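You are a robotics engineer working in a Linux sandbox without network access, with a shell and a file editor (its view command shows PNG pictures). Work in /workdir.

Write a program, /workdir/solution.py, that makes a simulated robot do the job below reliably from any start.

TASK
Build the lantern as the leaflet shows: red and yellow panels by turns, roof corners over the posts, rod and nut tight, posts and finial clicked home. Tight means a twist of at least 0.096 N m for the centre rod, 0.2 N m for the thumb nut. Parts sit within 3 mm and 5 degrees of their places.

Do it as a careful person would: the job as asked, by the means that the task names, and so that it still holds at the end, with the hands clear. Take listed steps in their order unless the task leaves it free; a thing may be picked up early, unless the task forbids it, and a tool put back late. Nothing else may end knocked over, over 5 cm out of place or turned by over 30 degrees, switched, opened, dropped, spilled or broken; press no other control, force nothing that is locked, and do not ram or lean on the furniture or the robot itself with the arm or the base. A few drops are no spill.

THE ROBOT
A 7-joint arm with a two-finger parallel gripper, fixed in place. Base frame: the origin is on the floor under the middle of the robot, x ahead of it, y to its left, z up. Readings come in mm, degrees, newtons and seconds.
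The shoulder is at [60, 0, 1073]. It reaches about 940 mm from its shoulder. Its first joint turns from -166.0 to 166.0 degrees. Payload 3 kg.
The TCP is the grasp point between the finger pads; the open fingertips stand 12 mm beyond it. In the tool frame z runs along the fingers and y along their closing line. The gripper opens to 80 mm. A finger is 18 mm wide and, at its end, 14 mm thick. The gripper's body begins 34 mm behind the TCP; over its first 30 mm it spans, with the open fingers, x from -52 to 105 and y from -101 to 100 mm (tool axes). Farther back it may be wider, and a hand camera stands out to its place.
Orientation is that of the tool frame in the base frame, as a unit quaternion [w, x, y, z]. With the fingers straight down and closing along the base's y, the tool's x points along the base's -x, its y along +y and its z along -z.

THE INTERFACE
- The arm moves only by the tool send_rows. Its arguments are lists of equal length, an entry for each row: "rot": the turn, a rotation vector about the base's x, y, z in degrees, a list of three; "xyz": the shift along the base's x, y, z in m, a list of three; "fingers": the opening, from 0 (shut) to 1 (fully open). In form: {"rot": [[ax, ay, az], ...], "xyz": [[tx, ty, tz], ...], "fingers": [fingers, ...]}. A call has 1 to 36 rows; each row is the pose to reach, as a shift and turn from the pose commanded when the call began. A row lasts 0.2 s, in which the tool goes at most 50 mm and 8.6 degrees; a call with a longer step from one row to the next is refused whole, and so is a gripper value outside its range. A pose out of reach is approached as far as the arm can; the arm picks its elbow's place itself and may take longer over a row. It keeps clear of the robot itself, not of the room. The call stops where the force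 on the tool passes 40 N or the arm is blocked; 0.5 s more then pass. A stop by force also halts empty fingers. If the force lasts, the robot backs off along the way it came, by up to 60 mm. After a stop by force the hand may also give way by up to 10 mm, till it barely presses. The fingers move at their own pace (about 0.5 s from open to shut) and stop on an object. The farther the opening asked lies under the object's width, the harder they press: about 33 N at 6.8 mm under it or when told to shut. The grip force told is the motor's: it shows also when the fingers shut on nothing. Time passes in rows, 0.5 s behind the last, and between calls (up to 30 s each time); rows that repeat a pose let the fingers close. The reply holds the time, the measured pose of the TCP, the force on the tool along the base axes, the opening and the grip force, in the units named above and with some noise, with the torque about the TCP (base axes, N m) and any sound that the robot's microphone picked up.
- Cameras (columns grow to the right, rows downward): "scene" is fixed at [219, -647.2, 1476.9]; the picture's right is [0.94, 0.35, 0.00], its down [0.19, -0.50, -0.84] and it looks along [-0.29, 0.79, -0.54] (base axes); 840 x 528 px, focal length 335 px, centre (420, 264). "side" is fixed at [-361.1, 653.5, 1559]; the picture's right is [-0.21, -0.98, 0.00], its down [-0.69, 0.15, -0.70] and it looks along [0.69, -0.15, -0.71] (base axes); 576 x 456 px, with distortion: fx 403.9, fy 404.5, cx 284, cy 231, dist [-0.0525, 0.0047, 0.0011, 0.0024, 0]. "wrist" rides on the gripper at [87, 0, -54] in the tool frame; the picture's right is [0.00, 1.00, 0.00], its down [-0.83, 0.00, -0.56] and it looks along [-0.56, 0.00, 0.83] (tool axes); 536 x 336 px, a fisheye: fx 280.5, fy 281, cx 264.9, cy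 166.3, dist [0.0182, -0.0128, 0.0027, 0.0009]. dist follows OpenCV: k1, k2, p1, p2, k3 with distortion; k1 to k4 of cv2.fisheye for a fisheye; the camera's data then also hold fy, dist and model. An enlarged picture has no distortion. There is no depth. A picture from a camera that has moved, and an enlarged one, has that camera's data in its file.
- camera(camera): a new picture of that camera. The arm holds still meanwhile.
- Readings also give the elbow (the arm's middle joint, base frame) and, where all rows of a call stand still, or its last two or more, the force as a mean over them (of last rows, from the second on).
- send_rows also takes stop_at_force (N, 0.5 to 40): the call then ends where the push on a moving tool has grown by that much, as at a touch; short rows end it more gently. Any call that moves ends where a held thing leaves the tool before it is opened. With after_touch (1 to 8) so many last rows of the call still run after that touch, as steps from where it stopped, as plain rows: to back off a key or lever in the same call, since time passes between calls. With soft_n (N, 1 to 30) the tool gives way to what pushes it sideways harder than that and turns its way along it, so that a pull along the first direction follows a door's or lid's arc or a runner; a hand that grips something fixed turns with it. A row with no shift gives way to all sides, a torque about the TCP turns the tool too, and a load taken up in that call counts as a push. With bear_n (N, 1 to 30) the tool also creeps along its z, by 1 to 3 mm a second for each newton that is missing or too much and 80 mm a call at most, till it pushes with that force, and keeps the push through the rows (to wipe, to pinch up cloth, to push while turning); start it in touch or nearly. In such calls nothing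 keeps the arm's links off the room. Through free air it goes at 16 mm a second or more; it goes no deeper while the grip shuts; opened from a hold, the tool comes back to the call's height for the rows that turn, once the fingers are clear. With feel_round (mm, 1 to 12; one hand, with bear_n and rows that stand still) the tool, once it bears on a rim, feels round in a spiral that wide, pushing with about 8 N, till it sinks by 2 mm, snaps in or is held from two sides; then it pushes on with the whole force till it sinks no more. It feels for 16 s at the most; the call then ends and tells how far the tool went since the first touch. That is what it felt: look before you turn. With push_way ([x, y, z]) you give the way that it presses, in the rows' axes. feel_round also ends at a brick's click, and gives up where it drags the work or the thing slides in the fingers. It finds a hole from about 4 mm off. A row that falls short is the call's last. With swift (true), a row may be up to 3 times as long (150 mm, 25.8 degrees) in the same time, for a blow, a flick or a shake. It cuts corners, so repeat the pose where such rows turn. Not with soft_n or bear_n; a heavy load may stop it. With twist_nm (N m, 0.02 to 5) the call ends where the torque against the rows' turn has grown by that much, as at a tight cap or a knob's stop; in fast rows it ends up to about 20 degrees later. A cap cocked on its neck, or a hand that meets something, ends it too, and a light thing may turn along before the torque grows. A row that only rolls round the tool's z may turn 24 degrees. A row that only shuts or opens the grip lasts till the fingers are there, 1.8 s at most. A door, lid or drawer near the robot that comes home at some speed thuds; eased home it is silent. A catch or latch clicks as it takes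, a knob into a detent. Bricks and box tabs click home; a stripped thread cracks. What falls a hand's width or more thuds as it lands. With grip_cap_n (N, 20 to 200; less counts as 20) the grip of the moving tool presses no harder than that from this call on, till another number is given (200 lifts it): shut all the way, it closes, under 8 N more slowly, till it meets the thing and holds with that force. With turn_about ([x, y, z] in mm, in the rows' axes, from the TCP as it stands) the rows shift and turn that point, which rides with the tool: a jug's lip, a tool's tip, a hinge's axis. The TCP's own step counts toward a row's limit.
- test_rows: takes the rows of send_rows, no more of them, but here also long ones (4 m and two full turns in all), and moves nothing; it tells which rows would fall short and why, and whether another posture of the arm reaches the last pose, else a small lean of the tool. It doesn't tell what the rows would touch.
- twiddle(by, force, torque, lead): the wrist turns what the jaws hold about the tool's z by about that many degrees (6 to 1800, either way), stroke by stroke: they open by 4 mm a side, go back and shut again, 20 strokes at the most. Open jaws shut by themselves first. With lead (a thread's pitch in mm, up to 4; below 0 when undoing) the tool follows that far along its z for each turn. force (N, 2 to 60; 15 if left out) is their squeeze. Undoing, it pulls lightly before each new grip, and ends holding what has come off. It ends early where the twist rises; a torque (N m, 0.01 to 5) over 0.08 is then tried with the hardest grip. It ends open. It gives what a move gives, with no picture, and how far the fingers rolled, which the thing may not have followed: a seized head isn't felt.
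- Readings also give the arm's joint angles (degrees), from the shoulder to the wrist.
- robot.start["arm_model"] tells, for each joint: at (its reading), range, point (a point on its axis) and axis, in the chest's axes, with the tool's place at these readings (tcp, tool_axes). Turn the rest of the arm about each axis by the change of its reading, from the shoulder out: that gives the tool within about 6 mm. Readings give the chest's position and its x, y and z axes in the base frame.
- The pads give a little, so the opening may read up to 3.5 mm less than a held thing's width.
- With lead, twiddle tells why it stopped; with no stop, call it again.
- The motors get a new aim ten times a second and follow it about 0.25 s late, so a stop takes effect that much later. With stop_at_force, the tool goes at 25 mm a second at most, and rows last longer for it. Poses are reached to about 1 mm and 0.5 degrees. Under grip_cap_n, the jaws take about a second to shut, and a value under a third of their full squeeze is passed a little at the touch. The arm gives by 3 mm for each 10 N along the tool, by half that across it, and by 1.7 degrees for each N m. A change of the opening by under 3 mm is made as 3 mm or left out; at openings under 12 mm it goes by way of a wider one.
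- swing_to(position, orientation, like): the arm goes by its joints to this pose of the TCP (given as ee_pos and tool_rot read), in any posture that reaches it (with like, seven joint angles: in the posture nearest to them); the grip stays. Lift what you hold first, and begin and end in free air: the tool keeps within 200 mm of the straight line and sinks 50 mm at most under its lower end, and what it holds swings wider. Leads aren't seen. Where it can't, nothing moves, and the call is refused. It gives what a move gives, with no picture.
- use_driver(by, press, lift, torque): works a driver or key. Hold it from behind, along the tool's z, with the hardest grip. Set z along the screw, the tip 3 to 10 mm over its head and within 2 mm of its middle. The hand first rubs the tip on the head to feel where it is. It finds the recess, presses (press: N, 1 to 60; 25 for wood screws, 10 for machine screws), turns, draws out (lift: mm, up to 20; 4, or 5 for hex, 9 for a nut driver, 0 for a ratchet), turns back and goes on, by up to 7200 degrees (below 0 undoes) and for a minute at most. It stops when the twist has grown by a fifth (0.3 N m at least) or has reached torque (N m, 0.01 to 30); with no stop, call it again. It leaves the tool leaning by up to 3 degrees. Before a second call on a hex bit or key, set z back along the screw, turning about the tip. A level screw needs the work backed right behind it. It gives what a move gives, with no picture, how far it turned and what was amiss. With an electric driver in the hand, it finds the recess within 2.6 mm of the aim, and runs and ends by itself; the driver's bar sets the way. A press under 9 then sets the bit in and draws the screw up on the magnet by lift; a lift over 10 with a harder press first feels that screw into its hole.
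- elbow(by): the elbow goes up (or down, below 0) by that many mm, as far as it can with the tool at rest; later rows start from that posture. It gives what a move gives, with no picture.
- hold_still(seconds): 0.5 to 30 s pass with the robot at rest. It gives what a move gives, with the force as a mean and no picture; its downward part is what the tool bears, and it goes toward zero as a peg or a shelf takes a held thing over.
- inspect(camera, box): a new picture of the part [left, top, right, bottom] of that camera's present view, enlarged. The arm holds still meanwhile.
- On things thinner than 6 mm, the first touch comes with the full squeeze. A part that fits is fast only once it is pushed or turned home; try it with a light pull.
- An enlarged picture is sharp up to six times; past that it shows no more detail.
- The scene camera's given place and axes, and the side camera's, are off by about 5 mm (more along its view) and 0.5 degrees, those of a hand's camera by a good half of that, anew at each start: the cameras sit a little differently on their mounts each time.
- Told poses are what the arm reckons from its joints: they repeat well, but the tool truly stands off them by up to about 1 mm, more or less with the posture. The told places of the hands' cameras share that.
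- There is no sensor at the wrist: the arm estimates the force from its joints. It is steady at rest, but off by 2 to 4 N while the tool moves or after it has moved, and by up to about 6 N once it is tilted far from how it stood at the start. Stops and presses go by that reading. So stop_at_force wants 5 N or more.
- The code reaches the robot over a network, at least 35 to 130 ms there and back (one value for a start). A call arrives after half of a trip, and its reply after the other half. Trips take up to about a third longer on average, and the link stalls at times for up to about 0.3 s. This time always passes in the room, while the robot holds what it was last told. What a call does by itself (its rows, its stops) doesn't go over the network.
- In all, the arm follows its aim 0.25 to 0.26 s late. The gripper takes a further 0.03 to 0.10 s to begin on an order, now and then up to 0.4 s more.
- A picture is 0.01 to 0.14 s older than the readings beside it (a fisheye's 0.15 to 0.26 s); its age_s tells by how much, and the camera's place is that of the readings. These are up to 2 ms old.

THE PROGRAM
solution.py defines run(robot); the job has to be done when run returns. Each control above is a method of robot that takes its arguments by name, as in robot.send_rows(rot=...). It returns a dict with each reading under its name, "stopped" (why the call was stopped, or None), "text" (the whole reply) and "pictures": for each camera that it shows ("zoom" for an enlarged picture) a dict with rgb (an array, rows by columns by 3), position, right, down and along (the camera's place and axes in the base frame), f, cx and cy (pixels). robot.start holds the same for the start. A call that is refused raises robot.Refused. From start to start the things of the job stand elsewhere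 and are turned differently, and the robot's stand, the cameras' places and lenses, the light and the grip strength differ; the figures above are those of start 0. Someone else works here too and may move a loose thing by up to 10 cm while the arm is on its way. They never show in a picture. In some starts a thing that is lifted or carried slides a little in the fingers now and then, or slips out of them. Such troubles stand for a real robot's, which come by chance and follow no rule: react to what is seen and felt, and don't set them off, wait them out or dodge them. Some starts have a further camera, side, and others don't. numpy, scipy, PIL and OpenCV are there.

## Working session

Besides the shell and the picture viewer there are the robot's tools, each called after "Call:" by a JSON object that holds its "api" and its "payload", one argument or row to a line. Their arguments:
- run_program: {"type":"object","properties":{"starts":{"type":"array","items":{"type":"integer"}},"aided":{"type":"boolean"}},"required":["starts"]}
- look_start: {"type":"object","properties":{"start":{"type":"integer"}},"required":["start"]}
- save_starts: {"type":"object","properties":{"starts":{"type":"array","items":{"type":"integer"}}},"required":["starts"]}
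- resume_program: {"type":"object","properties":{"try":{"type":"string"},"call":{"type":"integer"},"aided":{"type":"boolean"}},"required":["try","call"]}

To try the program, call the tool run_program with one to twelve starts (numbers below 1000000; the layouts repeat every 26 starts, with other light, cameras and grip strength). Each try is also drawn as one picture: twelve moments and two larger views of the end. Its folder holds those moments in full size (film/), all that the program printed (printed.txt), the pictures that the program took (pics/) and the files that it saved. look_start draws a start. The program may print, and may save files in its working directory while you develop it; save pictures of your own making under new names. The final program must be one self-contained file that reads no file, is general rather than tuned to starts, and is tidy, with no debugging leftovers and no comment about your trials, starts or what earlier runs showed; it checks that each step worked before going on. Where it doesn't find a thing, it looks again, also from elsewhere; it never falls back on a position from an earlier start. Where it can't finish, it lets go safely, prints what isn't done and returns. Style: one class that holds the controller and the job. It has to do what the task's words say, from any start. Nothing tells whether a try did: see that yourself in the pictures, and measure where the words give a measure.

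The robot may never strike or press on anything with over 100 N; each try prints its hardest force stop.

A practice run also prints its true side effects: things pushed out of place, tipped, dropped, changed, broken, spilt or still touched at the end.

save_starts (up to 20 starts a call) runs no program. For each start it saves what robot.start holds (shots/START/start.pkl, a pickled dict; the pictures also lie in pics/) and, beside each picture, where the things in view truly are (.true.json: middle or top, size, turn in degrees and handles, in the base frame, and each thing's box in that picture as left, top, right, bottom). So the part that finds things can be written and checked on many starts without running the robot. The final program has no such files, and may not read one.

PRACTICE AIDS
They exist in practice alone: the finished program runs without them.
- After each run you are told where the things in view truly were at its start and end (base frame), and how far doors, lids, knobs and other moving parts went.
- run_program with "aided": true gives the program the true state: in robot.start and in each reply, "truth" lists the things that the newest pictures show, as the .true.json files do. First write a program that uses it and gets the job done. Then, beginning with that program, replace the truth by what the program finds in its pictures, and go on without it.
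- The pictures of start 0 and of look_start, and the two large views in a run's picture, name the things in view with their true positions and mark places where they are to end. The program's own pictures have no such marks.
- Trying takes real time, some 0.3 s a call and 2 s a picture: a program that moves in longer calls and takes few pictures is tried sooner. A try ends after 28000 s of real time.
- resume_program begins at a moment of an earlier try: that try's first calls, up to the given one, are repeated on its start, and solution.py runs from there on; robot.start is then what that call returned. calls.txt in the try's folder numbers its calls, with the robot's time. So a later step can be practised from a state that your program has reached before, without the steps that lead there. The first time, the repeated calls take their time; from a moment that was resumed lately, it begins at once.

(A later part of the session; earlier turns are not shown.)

```bash
cd /workdir && ls && cat dev.py && cat vis.py
```

```text
__pycache__
dev.py
mont.py
pics
runs
shots
show.py
solution.py
start0
t1.py
t2.py
v
vis.py
import numpy as np, cv2, pickle
from scipy.spatial.transform import Rotation as Rot

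def quat_R(q): return Rot.from_quat([q[1],q[2],q[3],q[0]])
def down(yaw, pitch=0):
    # pitch>0: camera side down, tool points away from the camera side
    return Rot.from_euler('z',yaw,degrees=True)*Rot.from_euler('y',-pitch,degrees=True)*quat_R([0,0,1,0])
def proj(c,P):
    P=np.atleast_2d(np.array(P,float))-c['position']
    x,y,z=P@c['right'],P@c['down'],P@c['along']
    m=c.get('model')
    if m=='fisheye':
        r=np.hypot(x,y)+1e-9; t=np.arctan2(r,z); k=c['dist']
        td=t*(1+k[0]*t**2+k[1]*t**4+k[2]*t**6+k[3]*t**8)
        a,b=x/r*td,y/r*td
    else:
        a,b=x/z,y/z
        if m=='radial':
            k1,k2,p1,p2,k3=c['dist']; r2=a*a+b*b; d=1+k1*r2+k2*r2**2+k3*r2**3
            a,b=a*d+2*p1*a*b+p2*(r2+2*a*a), b*d+p1*(r2+2*b*b)+2*p2*a*b
    return np.stack([c['f']*a+c['cx'],c.get('fy',c['f'])*b+c['cy']],-1)
class C:
    def __init__(s,r):
        s.r=r; s.p=np.array(r.start['ee_pos']); s.R=quat_R(r.start['tool_rot']); s.g=r.start['gripper_width']/80; s.log=[]; s.o=r.start
    def go(s,p,R=None,g=None,step=40,hold=2,**kw):
        if R is None: R=s.R
        p=np.array(p,float); d=p-s.p; rv=(R*s.R.inv()).as_rotvec(degrees=True)
        n=int(max(np.linalg.norm(d)/step,np.linalg.norm(rv)/8,0))+1
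        if g is not None: s.g=g
        fr=[(i+1)/n for i in range(n)]+[1]*hold
        o=s.r.send_rows(rot=[list(rv*f) for f in fr],xyz=[list(d*f/1000) for f in fr],fingers=[s.g]*len(fr),**kw)
        s.p=p; s.R=R; s.o=o
        if o['stopped']  or 'short' in o['text']: 
            print(o['text'])
            s.p=np.array(o['ee_pos']); s.R=quat_R(o['tool_rot'])
        print('go',np.round(p,1),np.round(o['ee_pos']-p,1),o['stopped'],o['ft_force'],o['gripper_width'],o['grip_force'],o['joint angles'])
        return o
    def cam(s,name='wrist',tag=''):
        o=s.r.camera(camera=name)
        s.c=o['pictures'][name]; s.cn=name
        s.log.append(dict(tag=tag,kind=name,pic=s.c,o={k:v for k,v in s.o.items() if k!='pictures'}))
        return s.c
    def zoom(s,P,half,tag=''):
        u=proj(s.c,P)[0]
        h=half/np.linalg.norm(np.array(P)-s.c['position'])*s.c['f']
        H,W=s.c['rgb'].shape[:2]
        b=[int(max(0,u[0]-h)),int(max(0,u[1]-h)),int(min(W,u[0]+h)),int(min(H,u[1]+h))]
        return s.box(b,tag)
    def box(s,b,tag=''):
        try:
            o=s.r.inspect(camera=s.cn,box=b); print('zoom',tag,b,o['text'])
            s.log.append(dict(tag=tag,kind='zoom',pic=o['pictures']['zoom'],o={k:v for k,v in s.o.items() if k!='pictures'}))
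            return o['pictures']['zoom']
        except Exception as e: print('zoomfail',b,e)
    def save(s): pickle.dump(s.log,open('log.pkl','wb'))
    def view(s,P,yaw,pitch=0,dist=200,off=0):
        R=down(yaw,pitch)
        a=np.radians(34.2-off)
        al=R.apply([-np.sin(a),0,np.cos(a)])
        cam=np.array(P,float)-al*dist
        return s.go(cam-R.apply([87,0,-54]),R)
def tr(o,*names):
    return [(t['name'][-6:],t['centre'],t['yaw'],t['tilt']) for t in o.get('truth',[]) if any(n in t['name'] for n in names)]
def brief(o):
    return ' | '.join(l for l in o['text'].split('\n') if not l.startswith(('chest','elbow','joint','ft_force')))
import numpy as np, cv2
from scipy.spatial.transform import Rotation as Rot
UP=np.array([0,0,1.])
def unit(v):
    v=np.asarray(v,float); return v/(np.linalg.norm(v,axis=-1,keepdims=True)+1e-12)
def heading(deg):
    a=np.radians(deg); return np.stack([np.cos(a),np.sin(a),np.zeros_like(a)],-1)
class View:
    def __init__(s,pic):
        s.pic=pic; s.eye=np.array(pic['position'],float)
        A=np.stack([pic['right'],pic['down'],pic['along']],1)
        s.axes=Rot.from_matrix(A).as_matrix()
        s.eye0=s.eye.copy(); s.axes0=s.axes.copy()
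        s.img=cv2.GaussianBlur(pic['rgb'].astype(np.float32),(0,0),0.8)
    def mount(s,m):
        s.eye=s.eye0+s.axes0@m[:3]; s.axes=s.axes0@Rot.from_rotvec(m[3:6],degrees=True).as_matrix()
    def project(s,P):
        q=(np.asarray(P,float)-s.eye)@s.axes; c=s.pic
        x,y,z=q[...,0],q[...,1],q[...,2]
        if c.get('model')=='fisheye':
            r=np.hypot(x,y)+1e-9; t=np.arctan2(r,z); k=c['dist']; t2=t*t
            g=t*(1+t2*(k[0]+t2*(k[1]+t2*(k[2]+t2*k[3]))))/r
        else: g=1/np.maximum(z,1e-3)
        return np.stack([c['f']*x*g+c['cx']-0.5,c.get('fy',c['f'])*y*g+c['cy']-0.5],-1)
    def edges(s,P,T,reach):
        uv=s.project(P); d=unit(s.project(P+0.2*T)-uv); n=np.stack([-d[:,1],d[:,0]],1)
        off=np.arange(-reach-1.5,reach+1.6,0.5)
        prof=0
        for t in (-2,0,2):
            q=(uv[:,None]+off[None,:,None]*n[:,None]+t*d[:,None]).astype(np.float32)
            prof=prof+cv2.remap(s.img,q[...,0],q[...,1],cv2.INTER_LINEAR,borderMode=cv2.BORDER_REPLICATE)/3
        g=(prof[:,2:]-prof[:,:-2])
        lin=np.linalg.norm(g,axis=2)
        rel=g/(prof[:,1:-1]+12); lum=rel.mean(2)
        st=np.sqrt(lum**2+4*((rel-lum[...,None])**2).sum(2))
        peak=(lin[:,1:-1]>=lin[:,:-2])&(lin[:,1:-1]>lin[:,2:])
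        o=off[2:-2]
        sc=np.where(peak,np.sqrt(st[:,1:-1])*np.exp(-0.5*(o/(0.8*reach))**2),0)
        k=sc.argmax(1); i=np.arange(len(k))
        a,b,c=lin[i,k],lin[i,k+1],lin[i,k+2]
        e=o[k]+0.25*(a-c)/np.minimum(a-2*b+c,-1e-6)
        H,W=s.img.shape[:2]
        ins=(uv[:,0]>3)&(uv[:,0]<W-4)&(uv[:,1]>3)&(uv[:,1]<H-4)
        w=np.clip((st[i,k+1]-0.02)/0.05,0,1)*(sc[i,k]>0)*ins
        return uv+np.clip(e,-reach-1,reach+1)[:,None]*n,n,w,ins
def circle(c,r,n=24,a0=0):
    a=np.arange(n)*360/n+a0
    return np.asarray(c)+r*heading(a),heading(a+90)
def line(a,b,n=10):
    t=(np.arange(n)+0.5)[:,None]/n; a=np.asarray(a,float);b=np.asarray(b,float)
    return a+(b-a)*t,np.tile(unit(b-a),(n,1))
def join(L): return np.vstack([l[0] for l in L]),np.vstack([l[1] for l in L])
def fit(views,model,x,sig,reaches=(10,6,4,3,2.5,2),mount=None,verbose=False):
    """model(x,view)->(P,T,visible). mount: slice of x that holds the camera's mount."""
    x=np.array(x,float); x0=x.copy(); sig=np.array(sig,float); free=np.nonzero(sig)[0]
    def pts(x,v):
        if mount is not None: v.mount(x[mount])
        return model(x,v)
    for reach in reaches:
        obs=[]
        for v in views:
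            P,T,vis=pts(x,v); q,n,w,ins=v.edges(P,T,reach); obs.append((q,n,w*vis,ins&vis))
        def res(x): return np.concatenate([((v.project(pts(x,v)[0])-o[0])*o[1]).sum(1) for v,o in zip(views,obs)])
        w=np.concatenate([o[2] for o in obs]); r=res(x)
        J=np.stack([(res(x+0.01*np.eye(len(x))[k])-r)/0.01 for k in free],1)
        d=np.zeros(len(free)); sc=max(0.35*reach,0.7)
        for _ in range(8):
            e=r+J@d; ww=w/(1+(e/sc)**2)**2
            Hs=J.T@(J*ww[:,None])/4+np.diag(1/sig[free]**2)
            d=-np.linalg.solve(Hs,J.T@(ww*r)/4+(x-x0)[free]/sig[free]**2)
        x[free]+=d
    e=res(x); seen=np.concatenate([o[3] for o in obs])
    good=(np.abs(e)<1.2)&(w>0.3)
    q=good.sum()/max(seen.sum(),1)
    if verbose: print('fit q %.2f rms %.2f'%(q,np.sqrt(np.mean(e[good]**2))))
    sd=np.zeros(len(x)); sd[free]=np.sqrt(np.diag(np.linalg.inv(Hs)))
    return x,q,sd
def draw(v,P,vis=None,scale=2,crop=None):
    im=cv2.resize(np.clip((v.pic['rgb'][:,:,::-1]/255.)**0.7*255,0,255).astype(np.uint8),None,fx=scale,fy=scale,interpolation=cv2.INTER_CUBIC)
    uv=v.project(P)
    for k,p in enumerate(uv):
        if vis is None or vis[k]:
            if np.all(np.abs(p)<5000): cv2.circle(im,tuple(int(a) for a in ((p+0.5)*scale-0.5)*16),int(16*0.6*scale),(0,255,0),-1,cv2.LINE_AA,4)
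    return im
CAM_AXES=Rot.from_matrix([[0,-0.827,-0.5622],[1,0,0],[0,-0.5622,0.827]]).as_matrix()
CAM_AT=np.array([87,0,-54.3])
def mkview(e,m=None):
    v=View(e['pic']); v.tool=v.axes0@CAM_AXES.T; v.tcp=np.array(e['o']['ee_pos']); v.eye0=v.tcp+v.tool@CAM_AT
    v.mount(np.zeros(6) if m is None else m); return v
def lathe(profile,foot,axis,eye,rims=(),bores=(),gap=3.0,counts=None):
    """Outline of a solid of revolution. profile: (radius,height) pairs; rims: indices of the profile's crisp rims."""
    prof=np.asarray(profile,float); a=unit(axis); w=eye-foot; eh=w@a; u=w-eh*a; er=np.linalg.norm(u); u=u/er; v=np.cross(a,u)
    P,T,ok=[],[],[]
    for j,((r0,h0),(r1,h1)) in enumerate(zip(prof,prof[1:])):
        if h1-h0<1.0: continue
        n=counts[j] if counts is not None else int(np.clip((h1-h0)/gap,2,24))
        t=(np.arange(n)+0.5)[:,None]/n; k=(r1-r0)/(h1-h0); c=(r0+k*(eh-h0))/er
        for sgn in (-1,1):
            cc=np.clip(c,-1,1); e=cc*u+sgn*np.sqrt(1-cc*cc)*v
            P.append(foot+(r0+(r1-r0)*t)*e+(h0+(h1-h0)*t)*a); T.append(np.tile(unit(k*e+a),(n,1))); ok.append(np.full(n,abs(c)<1))
    ang=(np.arange(24)+0.5)*np.pi/12; e=np.cos(ang)[:,None]*u+np.sin(ang)[:,None]*v
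    for r,h in [prof[i] for i in rims]:
        P.append(foot+r*e+h*a); T.append(np.cross(a,e)); ok.append(np.ones(24,bool))
    P0=np.vstack(P); ok=np.concatenate(ok)
    Q=P0[:,None]+unit(eye-P0)[:,None]*np.array([0.5,1,2,3,5,8,12,17,24,34,48])[None,:,None]-foot
    qh=Q@a; qr=np.linalg.norm(Q-qh[...,None]*a,axis=2)
    ok&=~(qr<np.interp(qh,prof[:,1],prof[:,0],left=0,right=0)-0.1).any(1)
    ok=[ok]
    for r,h in bores:
        P.append(foot+r*e+h*a); T.append(np.cross(a,e)); ok.append(np.full(24,(eh-h)*(h-prof[-1,1]/2)>0))
    return np.vstack(P),np.vstack(T),np.concatenate(ok)
```

```bash
cd /workdir && cat t1.py && cat t2.py && cat mont.py show.py && cat solution.py && ls runs
```

```text
import pickle
from vis import *
from mont import mont
np.set_printoptions(precision=2,suppress=True,linewidth=200)
L=pickle.load(open('runs/006_start0/log.pkl','rb'))
E=[e for e in L if e['kind']=='zoom' and e['tag']=='base']
V=[View(e['pic']) for e in E]
def base(x,v):
    c=x[:3]; R,rh,gw,gl,Ro,ap=x[4:10]; parts=[]
    for k in range(6):
        a=x[3]+60*k
        parts.append(circle(c+R*heading(a),rh,20))
        m=c+ap*heading(a+30); n=heading(a+30); t=heading(a+120)
        for sgn in (-1,1):
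            parts.append(line(m+sgn*gw/2*n-t*(gl/2-2),m+sgn*gw/2*n+t*(gl/2-2),10))
            parts.append(line(m+sgn*gl/2*t-n*0.7,m+sgn*gl/2*t+n*0.7,2))
        parts.append(line(c+Ro*heading(a),c+Ro*heading(a+60),12))
    P,T=join(parts); return P,T,np.ones(len(P),bool)
x=np.r_[444,513,774,-124,80,8,5,58,98,69.3,np.zeros(6)]
sig=np.r_[10,10,10,5,0,0,0,0,0,0,3,3,3,.5,.5,.5]
x,q,sd=fit(V,base,x,sig,(16,12,8,5,4,3),slice(10,16),True); print(x)
sig[4:10]=2
x,q,sd=fit(V,base,x,sig,(4,3,3,2,2),slice(10,16),True); print(x,sd)
for v in V:
    y,q,sd=fit([v],base,x,np.r_[5,5,5,3,np.zeros(12)],(3,2,2),slice(10,16),True); print(y[:4]-x[:4],sd[:4])
for v in V: v.mount(x[10:])
mont([draw(v,base(x,v)[0]) for v in V[1::4]],'v/a.png',2,0.9)
# same, with the eye derived from ee_pos
import dev
for v,e in zip(V,E):
    Rt=v.axes0@np.array([[0,-0.827,-0.5622],[1,0,0],[0,-0.5622,0.827]]).T
    v.eye0=np.array(e['o']['ee_pos'])+Rt@[87,0,-54.3]
x,q,sd=fit(V,base,x,sig,(4,3,3,2,2),slice(10,16),True); print(x,sd)
for v in V:
    y,q,sd=fit([v],base,x,np.r_[5,5,5,3,np.zeros(12)],(3,2,2),slice(10,16),True); print(y[:4]-x[:4],sd[:4])
import pickle
from vis import *
from mont import mont
np.set_printoptions(precision=2,suppress=True,linewidth=200)
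L=pickle.load(open('runs/006_start0/log.pkl','rb'))
m=np.array([-0.43,3.33,-1.97,-0.16,-0.39,0.59])
def VV(tag): return [mkview(e,m) for e in L if e['kind']=='zoom' and e['tag']==tag]
out=[]
def go(tag,model,x,sig,re=(10,8,6,4,3,2,2),V=None):
    V=V or VV(tag); x,q,sd=fit(V,model,x,sig,re,verbose=True); print(tag,x,'\n   sd',sd)
    for v in V:
        P,T,ok=model(x,v); out.append(draw(v,P,ok,1))
def post(x,v):
    r,h,rp,h2,rt,H=x[5:]
    return lathe([(r,20),(r,h),(rp,h),(rp,h2),(rt,H)],x[:3],[x[3]/100,x[4]/100,1],v.eye,(1,3,4),counts=[24,0,2,2])
go('post',post,[260,787,748,0,0,7.5,134,4,141,2,144],[3,3,0,1,1,1,3,1,3,1,3],V=VV('post')[:1])
def rod(x,v):
    r,h,h1,r1,rp,h2,rt,H=x[5:]
    return lathe([(r,30),(r,h),(r1,h1),(rp,h1),(rp,h2),(rt,H)],x[:3],[x[3]/100,x[4]/100,1],v.eye,(2,4,5),counts=[24,2,0,24,2])
go('rod',rod,[137,793,748,0,0,8.5,108,110,7,4,198,3,200],[3,3,0,1,1,1,5,5,1,1,3,1,3])
def lamp(x,v):
    r,h,r1,H,rb=x[3:]
    return lathe([(r,0),(r,h),(r1,h),(r1,H)],x[:3],UP,v.eye,(0,1,3),[(rb,H)],counts=[6,0,20])
go('lamp',lamp,[638,130,748,19,18,18,75,9.5],[3,3,0,1,3,1,3,1])
def nut(x,v):
    r,H,rb=x[3:]
    return lathe([(r,0),(r,H-0.6)],x[:3],UP,v.eye,(0,1),[(rb,H)],counts=[4])
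go('nut',nut,[602,85,748,14.7,13,4.3],[3,3,0,1,3,1],(20,15,10,6,4,4))
def roof(x,v):
    R,ze,rb,H,rh,hb=x[4:]; c=x[:3]
    parts=[line(c+R*heading(x[3]+60*k)+ze*UP,c+R*heading(x[3]+60*k+60)+ze*UP,12) for k in range(6)]
    P,T=join(parts); P2,T2,ok=lathe([(rb,hb),(rb,H)],c,UP,v.eye,(0,1),[(rh,H)],counts=[4])
    return np.vstack([P,P2]),np.vstack([T,T2]),np.r_[np.ones(len(P),bool),ok]
go('roof',roof,[198,636,748,-46,103,3,15,48,4.5,35],[3,3,0,3,2,3,1,3,1,3])
def frame(x,v):
    R,rh,rc,rb,bw,sw,rhub=x[4:]; c=x[:3]; parts=[circle(c,rc,20)]
    for k in range(6):
        a=x[3]+60*k; p=c+R*heading(a); n=heading(a+30); t=heading(a+120); mid=c+R*0.866*n
        parts.append(circle(p,rh,16))
        an=a+np.linspace(-70,70,8); parts.append((p+rb*heading(an),heading(an+90)))
        an=a+30+np.array([-2.,2]); parts.append((c+rhub*heading(an),heading(an+90)))
        for s in (-1,1):
            parts.append(line(mid+s*bw/2*n-25*t,mid+s*bw/2*n+25*t,8))
            parts.append(line(c+18*heading(a)+s*sw/2*heading(a+90),c+60*heading(a)+s*sw/2*heading(a+90),8))
    P,T=join(parts); return P,T,np.ones(len(P),bool)
go('frame',frame,[539,258,765,-43,78,5.5,5.5,12,13,10,14],[3,3,3,3,1,1,1,1,1,1,1],(5,4,3,2,2))
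mont(out,'v/a.png',4,0.9)
import sys,cv2,numpy as np
def mont(files,out,cols=3,scale=1.0,label=True):
    ims=[]
    for f in files:
        i=cv2.imread(f) if isinstance(f,str) else f
        if scale!=1: i=cv2.resize(i,None,fx=scale,fy=scale,interpolation=cv2.INTER_CUBIC if scale>1 else cv2.INTER_AREA)
        i=np.ascontiguousarray(i)
        if label and isinstance(f,str): cv2.putText(i,f.split('/')[-1],(4,14),0,0.45,(0,255,0),1)
        ims.append(i)
    H=max(i.shape[0] for i in ims);W=max(i.shape[1] for i in ims)
    cols=min(cols,len(ims))
    rows=-(-len(ims)//cols)
    M=np.zeros((rows*H,cols*W,3),np.uint8)
    for k,i in enumerate(ims): M[k//cols*H:k//cols*H+i.shape[0],k%cols*W:k%cols*W+i.shape[1]]=i
    cv2.imwrite(out,M)
if __name__=='__main__':
    mont(sys.argv[4:],sys.argv[1],int(sys.argv[2]),float(sys.argv[3]))
import sys,pickle
from mont import mont
import numpy as np
run=sys.argv[1]; cols=int(sys.argv[2]); sc=float(sys.argv[3]); sel=sys.argv[4] if len(sys.argv)>4 else ':'
L=pickle.load(open(f'runs/{run}/log.pkl','rb'))
Z=[(np.clip((e['pic']['rgb'][:,:,::-1]/255.)**0.75*255,0,255)).astype(np.uint8) for e in L if e['kind']=='zoom']
print(len(Z))
Z=eval('Z['+sel+']')
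mont(Z,'v/a.png',cols,sc)
import sys; sys.path.insert(0,'/workdir')
from dev import *
def run(robot):
    o=robot.camera(camera='side')
    def rel(o):
        b,r=[t[2] for t in tr(o,'rod','base')]; return b,r-b
    def tw(**k):
        o=robot.twiddle(lead=1.25,**k); print(list(k.values()),o['ee_pos'],o['joint angles'][6],o['fingers rolled'],o['strokes'],o['stopped'],rel(o))
        return o
    def rows(a,n,g=0,dz=0,**k):
        o=robot.send_rows(rot=[[0,0,-a*(i+1)/n] for i in range(n)]+[[0,0,-a]]*2,xyz=[[0,0,dz/1000*min(1,(i+1)/n)] for i in range(n+2)],fingers=[g]*(n+2),**k)
        print(a,dz,o['ee_pos'],o['mean force'][2],o['torque'][2],o['joint angles'][6],o['grip_force'],o['stopped'],rel(o),[l for l in o['text'].split('\n') if 'sound' in l or 'hear' in l])
    tw(by=120,torque=0.07,force=33)
    for t in (0.07,0.09,0.09,0.11,0.11,0.13,0.13,0.15,0.15,0.17):
        tw(by=30,torque=t,force=33)
    rows(-60,8,0.2); rows(0,4); rows(0,2,dz=-4)
    for i in range(4): rows(15,3)
    rows(0,2,dz=4); rows(0,3,0.2); rows(0,2,0.2,dz=8)
    rows(0,7,grip_cap_n=20)
    for i in range(7): rows(0,2,dz=-2)
    rows(0,3,0.2,grip_cap_n=200)
003_start0
004_start0
005_start20
006_start0
007_start0
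008_start0
009_start0
010_start0
011_start0
012_start0
013_start0
014_start0
```

View /workdir/start0/pics/000_scene.png

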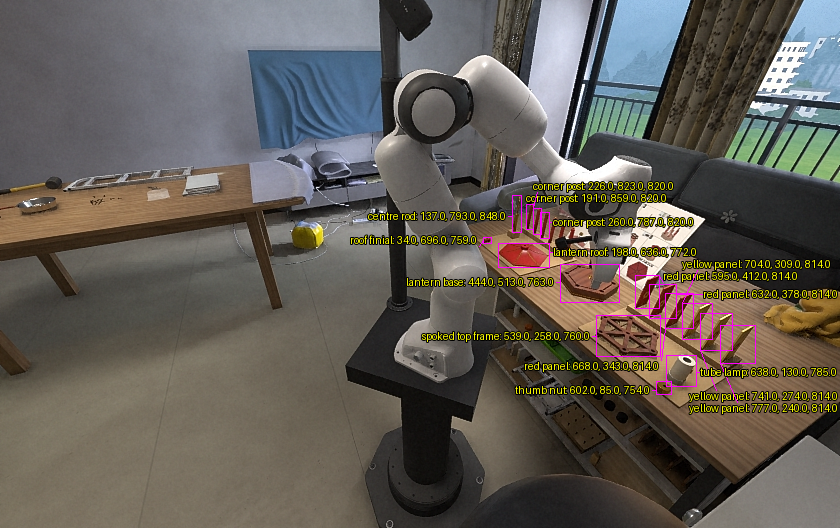

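View /workdir/start0/pics/000_wrist.png

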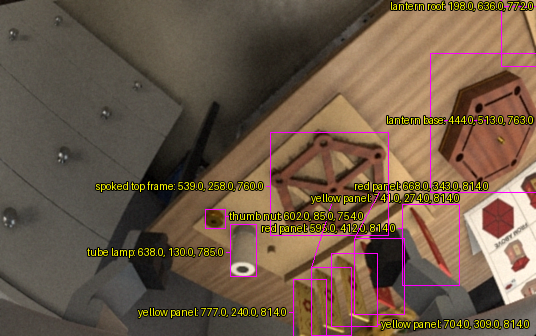

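```bash
cd /workdir && ls shots/0 shots/0/pics && cat shots/0/pics/*scene*.true.json | head -c 3000; ls runs/006_start0 runs/006_start0/pics | head -30
```

```text
shots/0:
pics
start.pkl

shots/0/pics:
000_scene.json
000_scene.png
000_scene.true.json
000_side.json
000_side.png
000_side.true.json
000_wrist.json
000_wrist.png
000_wrist.true.json
{"time_s": 0.0, "things": [{"name": "lantern base", "centre": [444.0, 513.0, 763.0], "size": [196.0, 170.0, 46.0], "yaw": -124.0, "tilt": 0, "foot_top_z": [740.0, 786.0], "box": [560, 264, 619, 302]}, {"name": "red panel", "centre": [595.0, 412.0, 814.0], "size": [56.0, 4.0, 132.0], "yaw": -133.0, "tilt": 0, "foot_top_z": [748.0, 880.0], "box": [635, 275, 659, 308]}, {"name": "yellow panel", "centre": [704.0, 309.0, 814.0], "size": [56.0, 4.0, 132.0], "yaw": -133.0, "tilt": 0, "foot_top_z": [748.0, 880.0], "box": [682, 303, 712, 339]}, {"name": "red panel", "centre": [632.0, 378.0, 814.0], "size": [56.0, 4.0, 132.0], "yaw": -133.0, "tilt": 0, "foot_top_z": [748.0, 880.0], "box": [649, 284, 676, 318]}, {"name": "yellow panel", "centre": [741.0, 274.0, 814.0], "size": [56.0, 4.0, 132.0], "yaw": -133.0, "tilt": 0, "foot_top_z": [748.0, 880.0], "box": [700, 313, 732, 350]}, {"name": "red panel", "centre": [668.0, 343.0, 814.0], "size": [56.0, 4.0, 132.0], "yaw": -133.0, "tilt": 0, "foot_top_z": [748.0, 880.0], "box": [665, 293, 693, 328]}, {"name": "yellow panel", "centre": [777.0, 240.0, 814.0], "size": [56.0, 4.0, 132.0], "yaw": -133.0, "tilt": 0, "foot_top_z": [748.0, 880.0], "box": [720, 325, 755, 363]}, {"name": "tube lamp", "centre": [638.0, 130.0, 785.0], "size": [38.0, 38.0, 75.0], "yaw": 79.0, "tilt": 0, "foot_top_z": [748.0, 823.0], "box": [666, 355, 696, 386]}, {"name": "spoked top frame", "centre": [539.0, 258.0, 760.0],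 "size": [180.0, 159.0, 10.0], "yaw": -43.0, "tilt": 0, "foot_top_z": [755.0, 765.0], "box": [596, 315, 660, 356]}, {"name": "lantern roof", "centre": [198.0, 636.0, 772.0], "size": [208.0, 180.0, 48.0], "yaw": -46.0, "tilt": 0, "foot_top_z": [748.0, 796.0], "box": [498, 243, 549, 267]}, {"name": "centre rod", "centre": [137.0, 793.0, 848.0], "size": [17.0, 17.0, 200.0], "yaw": 44.0, "tilt": 0, "foot_top_z": [748.0, 948.0], "box": [512, 195, 521, 232]}, {"name": "thumb nut", "centre": [602.0, 85.0, 754.0], "size": [30.0, 30.0, 13.0], "yaw": 56.0, "tilt": 0, "foot_top_z": [748.0, 761.0], "box": [656, 381, 671, 394]}, {"name": "roof finial", "centre": [34.0, 696.0, 759.0], "size": [23.0, 23.0, 33.0], "yaw": -135.0, "tilt": 83, "foot_top_z": [746.0, 772.0], "box": [483, 237, 491, 243]}, {"name": "corner post", "centre": [191.0, 859.0, 820.0], "size": [15.0, 15.0, 144.0], "yaw": 44.0, "tilt": 0, "foot_top_z": [748.0, 892.0], "box": [526, 204, 533, 229]}, {"name": "corner post", "centre": [226.0, 823.0, 820.0], "size": [15.0, 15.0, 144.0], "yaw": 44.0, "tilt": 0, "foot_top_z": [748.0, 892.0], "box": [533, 208, 541, 234]}, {"name": "corner post", "centre": [260.0, 787.0, 820.0], "size": [15.0, 15.0, 144.0], "yaw": 44.0, "tilt": 0, "foot_top_z": [748.0, 892.0], "box": [540, 212, 549, 238]}]}runs/006_start0:
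calls.txt
film
film.png
log.pkl
pics
printed.txt
solution.py

runs/006_start0/pics:
000_scene.json
000_scene.png
000_side.json
000_side.png
000_wrist.json
000_wrist.png
002_wrist.json
002_wrist.png
003_zoom.json
003_zoom.png
005_wrist.json
005_wrist.png
006_zoom.json
006_zoom.png
009_wrist.json
009_wrist.png
010_zoom.json
010_zoom.png
013_wrist.json
013_wrist.png
```

```bash
cd /workdir && cat > lay.py <<'E'
import json,glob,numpy as np,pickle
def truth(s):
    T={}
    for f in sorted(glob.glob(f'shots/{s}/pics/*.true.json')):
        for t in json.load(open(f))['things']:
            T[(t['name'],tuple(t['centre']))]=t
    return list(T.values())
if __name__=='__main__':
  for s in range(26):
    T=truth(s); st=pickle.load(open(f'shots/{s}/start.pkl','rb'))
    def g(n): return [t for t in T if n in t['name']]
    def pol(t): 
        x,y,z=t['centre']; return '%4.0f/%3.0f'%(np.degrees(np.arctan2(y,x)),np.hypot(x-60,y))
    print(s,np.round(st['ee_pos']).astype(int),'B',*[pol(t) for t in g('base')],g('base')[0]['foot_top_z'][0] if g('base') else '', 'rod',*[pol(t) for t in g('rod')],'roof',*[pol(t) for t in g('lantern roof')],'fin',*[pol(t)+'t%d'%t['tilt'] for t in g('finial')],'lamp',*[pol(t) for t in g('lamp')],'nut',*[pol(t) for t in g('nut')],'fr',*[pol(t) for t in g('frame')],'post',*[pol(t) for t in g('post')][:1],'pan',*[pol(t) for t in g('panel')][::5])
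E
python3 lay.py
```

```text
0 [ 381  166 1001] B   49/641 740.0 rod   80/797 roof   73/651 fin   87/696t83 lamp   12/592 nut    8/549 fr   26/544 post   77/869 pan   35/675   17/756
1 [ 181  429 1046] B   37/669 740.0 rod   71/709 roof   60/583 fin   74/591t83 lamp    8/725 nut    1/665 fr   15/615 post   69/789 pan   24/726    9/840
2 [ 439  275 1079] B   48/574 740.0 rod   82/769 roof   73/629 fin   85/668t83 lamp   15/648 nut   14/571 fr   25/509 post   79/843 pan   35/642   16/719
3 [  -6  485 1056] B   49/573 740.0 rod   85/721 roof   79/569 fin   91/651t0 lamp    8/545 nut    6/491 fr   23/462 post   82/790 pan   34/593   14/675
4 [  -8  442 1067] B   52/574 740.0 rod   83/758 roof   75/620 fin   88/683t0 lamp   13/641 nut   12/531 fr   25/509 post   80/829 pan   35/642   16/719
5 [ 396  279 1086] B   39/613 740.0 rod   74/735 roof   67/617 fin   79/651t0 lamp    6/679 nut    6/605 fr   18/582 post   72/812 pan   27/700   11/804
6 [ -10  504 1096] B   44/645 740.0 rod   76/801 roof   68/660 fin   82/668t82 lamp   15/723 nut   10/657 fr   21/593 post   74/875 pan   32/701   16/820
7 [ 551  -59 1027] B   34/561 740.0 rod   73/632 roof   60/495 fin   80/523t83 lamp    3/642 nut   -5/593 fr   10/529 post   71/711 pan   21/634    5/759
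8 [ 117  488 1005] B   41/610 740.0 rod   74/744 roof   65/612 fin   79/659t0 lamp   11/738 nut    2/607 fr   19/596 post   72/821 pan   28/721   12/812
9 [ 228  491 1053] B   39/685 740.0 rod   71/709 roof   60/583 fin   75/621t0 lamp    8/756 nut    2/658 fr   14/630 post   69/789 pan   24/735   10/860
10 [ 332  451 1056] B   51/577 740.0 rod   85/721 roof   77/550 fin   91/651t0 lamp   11/549 nut    6/455 fr   23/466 post   82/790 pan   34/593   15/685
11 [482 -53 993] B   37/645 740.0 rod   71/709 roof   61/584 fin   78/557t60 lamp    5/739 nut    3/700 fr   14/614 post   69/789 pan   24/719    9/843
12 [ 393  325 1009] B   45/600 740.0 rod   77/788 roof   68/625 fin   81/706t0 lamp   13/709 nut   13/636 fr   22/573 post   74/865 pan   31/700   15/787
13 [ 388  264 1036] B   56/603 740.0 rod   85/792 roof   79/640 fin   91/721t0 lamp   19/591 nut   18/478 fr   32/501 post   82/861 pan   39/652   19/685
14 [ 354  158 1095] B   38/556 740.0 rod   78/655 roof   68/514 fin   87/544t83 lamp    3/614 nut   -3/573 fr   12/488 post   75/729 pan   25/596    7/718
15 [ 405  292 1002] B   50/624 740.0 rod   83/758 roof   75/610 fin   88/683t0 lamp   16/645 nut   13/596 fr   23/525 post   80/829 pan   34/634   18/754
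16 [  89  508 1013] B   39/624 740.0 rod   74/742 roof   62/610 fin   81/618t83 lamp   10/742 nut    6/663 fr   18/592 post   72/820 pan   28/711   12/812
17 [ 428  228 1005] B   50/605 740.0 rod   82/762 roof   75/613 fin   89/677t83 lamp   16/633 nut    9/530 fr   25/509 post   79/833 pan   35/642   16/719
18 [ 558   -5 1059] B   43/618 740.0 rod   78/655 roof   67/502 fin   84/576t0 lamp    6/632 nut   -1/517 fr   13/484 post   75/729 pan   25/594    7/713
19 [  97  442 1056] B   37/625 740.0 rod   71/714 roof   57/578 fin   76/556t60 lamp   10/758 nut   -1/636 fr   15/615 post   69/793 pan   24/726    9/840
20 [ 367 -114 1038] B   -3/671 740.0 rod   27/735 roof   17/619 fin   30/614t83 lamp  -31/769 nut  -36/669 fr  -25/634 post   25/816 pan  -16/746  -31/859
21 [ 402   12 1047] B   42/576 740.0 rod   78/655 roof   68/514 fin   81/580t83 lamp    7/657 nut   -3/548 fr   15/516 post   75/729 pan   26/630    9/742
22 [  35  377 1035] B   41/558 740.0 rod   76/695 roof   66/558 fin   80/608t83 lamp    7/697 nut    7/614 fr   16/547 post   74/770 pan   27/663   10/771
23 [ 198  500 1060] B   35/592 740.0 rod   74/646 roof   63/511 fin   77/565t83 lamp    2/680 nut    5/721 fr   11/552 post   71/723 pan   22/654    6/782
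24 [220 341 990] B   51/533 740.0 rod   85/721 roof   77/570 fin   91/651t0 lamp   13/575 nut    8/494 fr   22/476 post   82/790 pan   34/593   15/700
25 [ 380   80 1054] B   45/601 740.0 rod   79/725 roof   71/583 fin   85/620t83 lamp   12/646 nut    3/526 fr   21/527 post   77/798 pan   31/652   13/743
```

```bash
cd /workdir && python3 - <<'E'
import pickle
L=pickle.load(open('runs/006_start0/log.pkl','rb'))
for i,e in enumerate(L): print(i,e['tag'],e['kind'],e['o']['ee_pos'],end=' | ')
E
ls runs/004_start0/pics | head -40; cat runs/004_start0/solution.py | head -50
```

```text
0  wrist [399.7, 399.8, 1100.0] | 1 fing zoom [399.7, 399.8, 1100.0] | 2  wrist [399.6, 399.8, 1100.1] | 3 fing zoom [399.6, 399.8, 1100.1] | 4  wrist [399.6, 399.8, 1100.1] | 5 fing zoom [399.6, 399.8, 1100.1] | 6 base wrist [444.3, 512.9, 924.0] | 7 base zoom [444.3, 512.9, 924.0] | 8 base wrist [444.0, 512.4, 924.2] | 9 base zoom [444.0, 512.4, 924.2] | 10 base wrist [443.6, 513.0, 923.5] | 11 base zoom [443.6, 513.0, 923.5] | 12 base wrist [443.7, 512.8, 924.3] | 13 base zoom [443.7, 512.8, 924.3] | 14 base wrist [454.2, 523.0, 944.6] | 15 base zoom [454.2, 523.0, 944.6] | 16 base wrist [357.8, 426.5, 895.1] | 17 base zoom [357.8, 426.5, 895.1] | 18 frame wrist [457.8, 177.0, 942.1] | 19 frame zoom [457.8, 177.0, 942.1] | 20 frame wrist [497.1, 299.4, 925.6] | 21 frame zoom [497.1, 299.4, 925.6] | 22 lamp wrist [576.9, 69.0, 937.8] | 23 lamp zoom [576.9, 69.0, 937.8] | 24 lamp wrist [611.7, 155.8, 917.6] | 25 lamp zoom [611.7, 155.8, 917.6] | 26 nut wrist [550.4, 34.1, 888.7] | 27 nut zoom [550.4, 34.1, 888.7] | 28 nut wrist [583.5, 102.8, 866.0] | 29 nut zoom [583.5, 102.8, 866.0] | 30 panel wrist [541.2, 287.3, 1021.5] | 31 panel zoom [541.2, 287.3, 1021.5] | 32 panel wrist [581.6, 427.5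, 1006.9] | 33 panel zoom [581.6, 427.5, 1006.9] | 34 roof wrist [90.4, 528.6, 965.3] | 35 roof zoom [90.4, 528.6, 965.3] | 36 roof wrist [293.2, 540.6, 977.5] | 37 roof zoom [293.2, 540.6, 977.5] | 38 rod wrist [29.0, 685.4, 1035.1] | 39 rod zoom [29.0, 685.4, 1035.1] | 40 rod wrist [232.8, 697.6, 1047.5] | 41 rod zoom [232.8, 697.6, 1047.5] | 42 post wrist [152.4, 679.1, 1015.6] | 43 post zoom [152.4, 679.1, 1015.6] | 44 post wrist [355.7, 691.2, 1027.8] | 45 post zoom [355.7, 691.2, 1027.8] | 46 finial wrist [-73.4, 588.8, 944.0] | 47 finial zoom [-73.4, 588.8, 944.0] | 48 finial wrist [129.5, 600.4, 957.1] | 49 finial zoom [129.5, 600.4, 957.1] | 000_scene.json
000_scene.png
000_side.json
000_side.png
000_wrist.json
000_wrist.png
003_wrist.json
003_wrist.png
004_zoom.json
004_zoom.png
005_zoom.json
005_zoom.png
006_zoom.json
006_zoom.png
007_zoom.json
007_zoom.png
008_zoom.json
008_zoom.png
009_zoom.json
009_zoom.png
010_zoom.json
010_zoom.png
011_zoom.json
011_zoom.png
012_zoom.json
012_zoom.png
013_zoom.json
013_zoom.png
014_zoom.json
014_zoom.png
015_zoom.json
015_zoom.png
018_wrist.json
018_wrist.png
019_zoom.json
019_zoom.png
021_wrist.json
021_wrist.png
023_wrist.json
023_wrist.png
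import sys; sys.path.insert(0,'/workdir')
from dev import *
def run(robot):
    c=C(robot)
    c.go([400,400,1150],down(45))
    c.go([450,560,1130],down(45,30))
    c.cam()
    for y in (20,90,160):
      for x in (140,220,300,380):
        robot.inspect(camera='wrist',box=[x-20,y-10,x+90,y+100])
    c.go([444,513,950],down(45)); c.cam()
    c.zoom([444,513,775],100)
    c.zoom([444,513,780],25)
    c.go([560,280,950],down(45)); c.cam()
    c.zoom([539,258,760],100)
    c.go([650,150,950],down(45)); c.cam()
    c.zoom([638,130,785],60)
    c.zoom([602,85,754],25)
    c.go([680,320,1000],down(0)); c.cam()
    c.zoom([680,330,850],100)
    c.go([400,400,1100],down(45))
    c.go([220,660,1050],down(45)); c.cam()
    c.zoom([198,636,772],120)
    c.zoom([198,636,790],30)
    c.zoom([34,696,759],30)
    c.zoom([137,793,930],40)
    c.zoom([137,793,780],40)
    c.zoom([260,787,880],30)
    c.zoom([260,787,770],30)
```

```bash
cd /workdir && python3 show.py 006_start0 6 0.55 '3:'
```

```text
25
```

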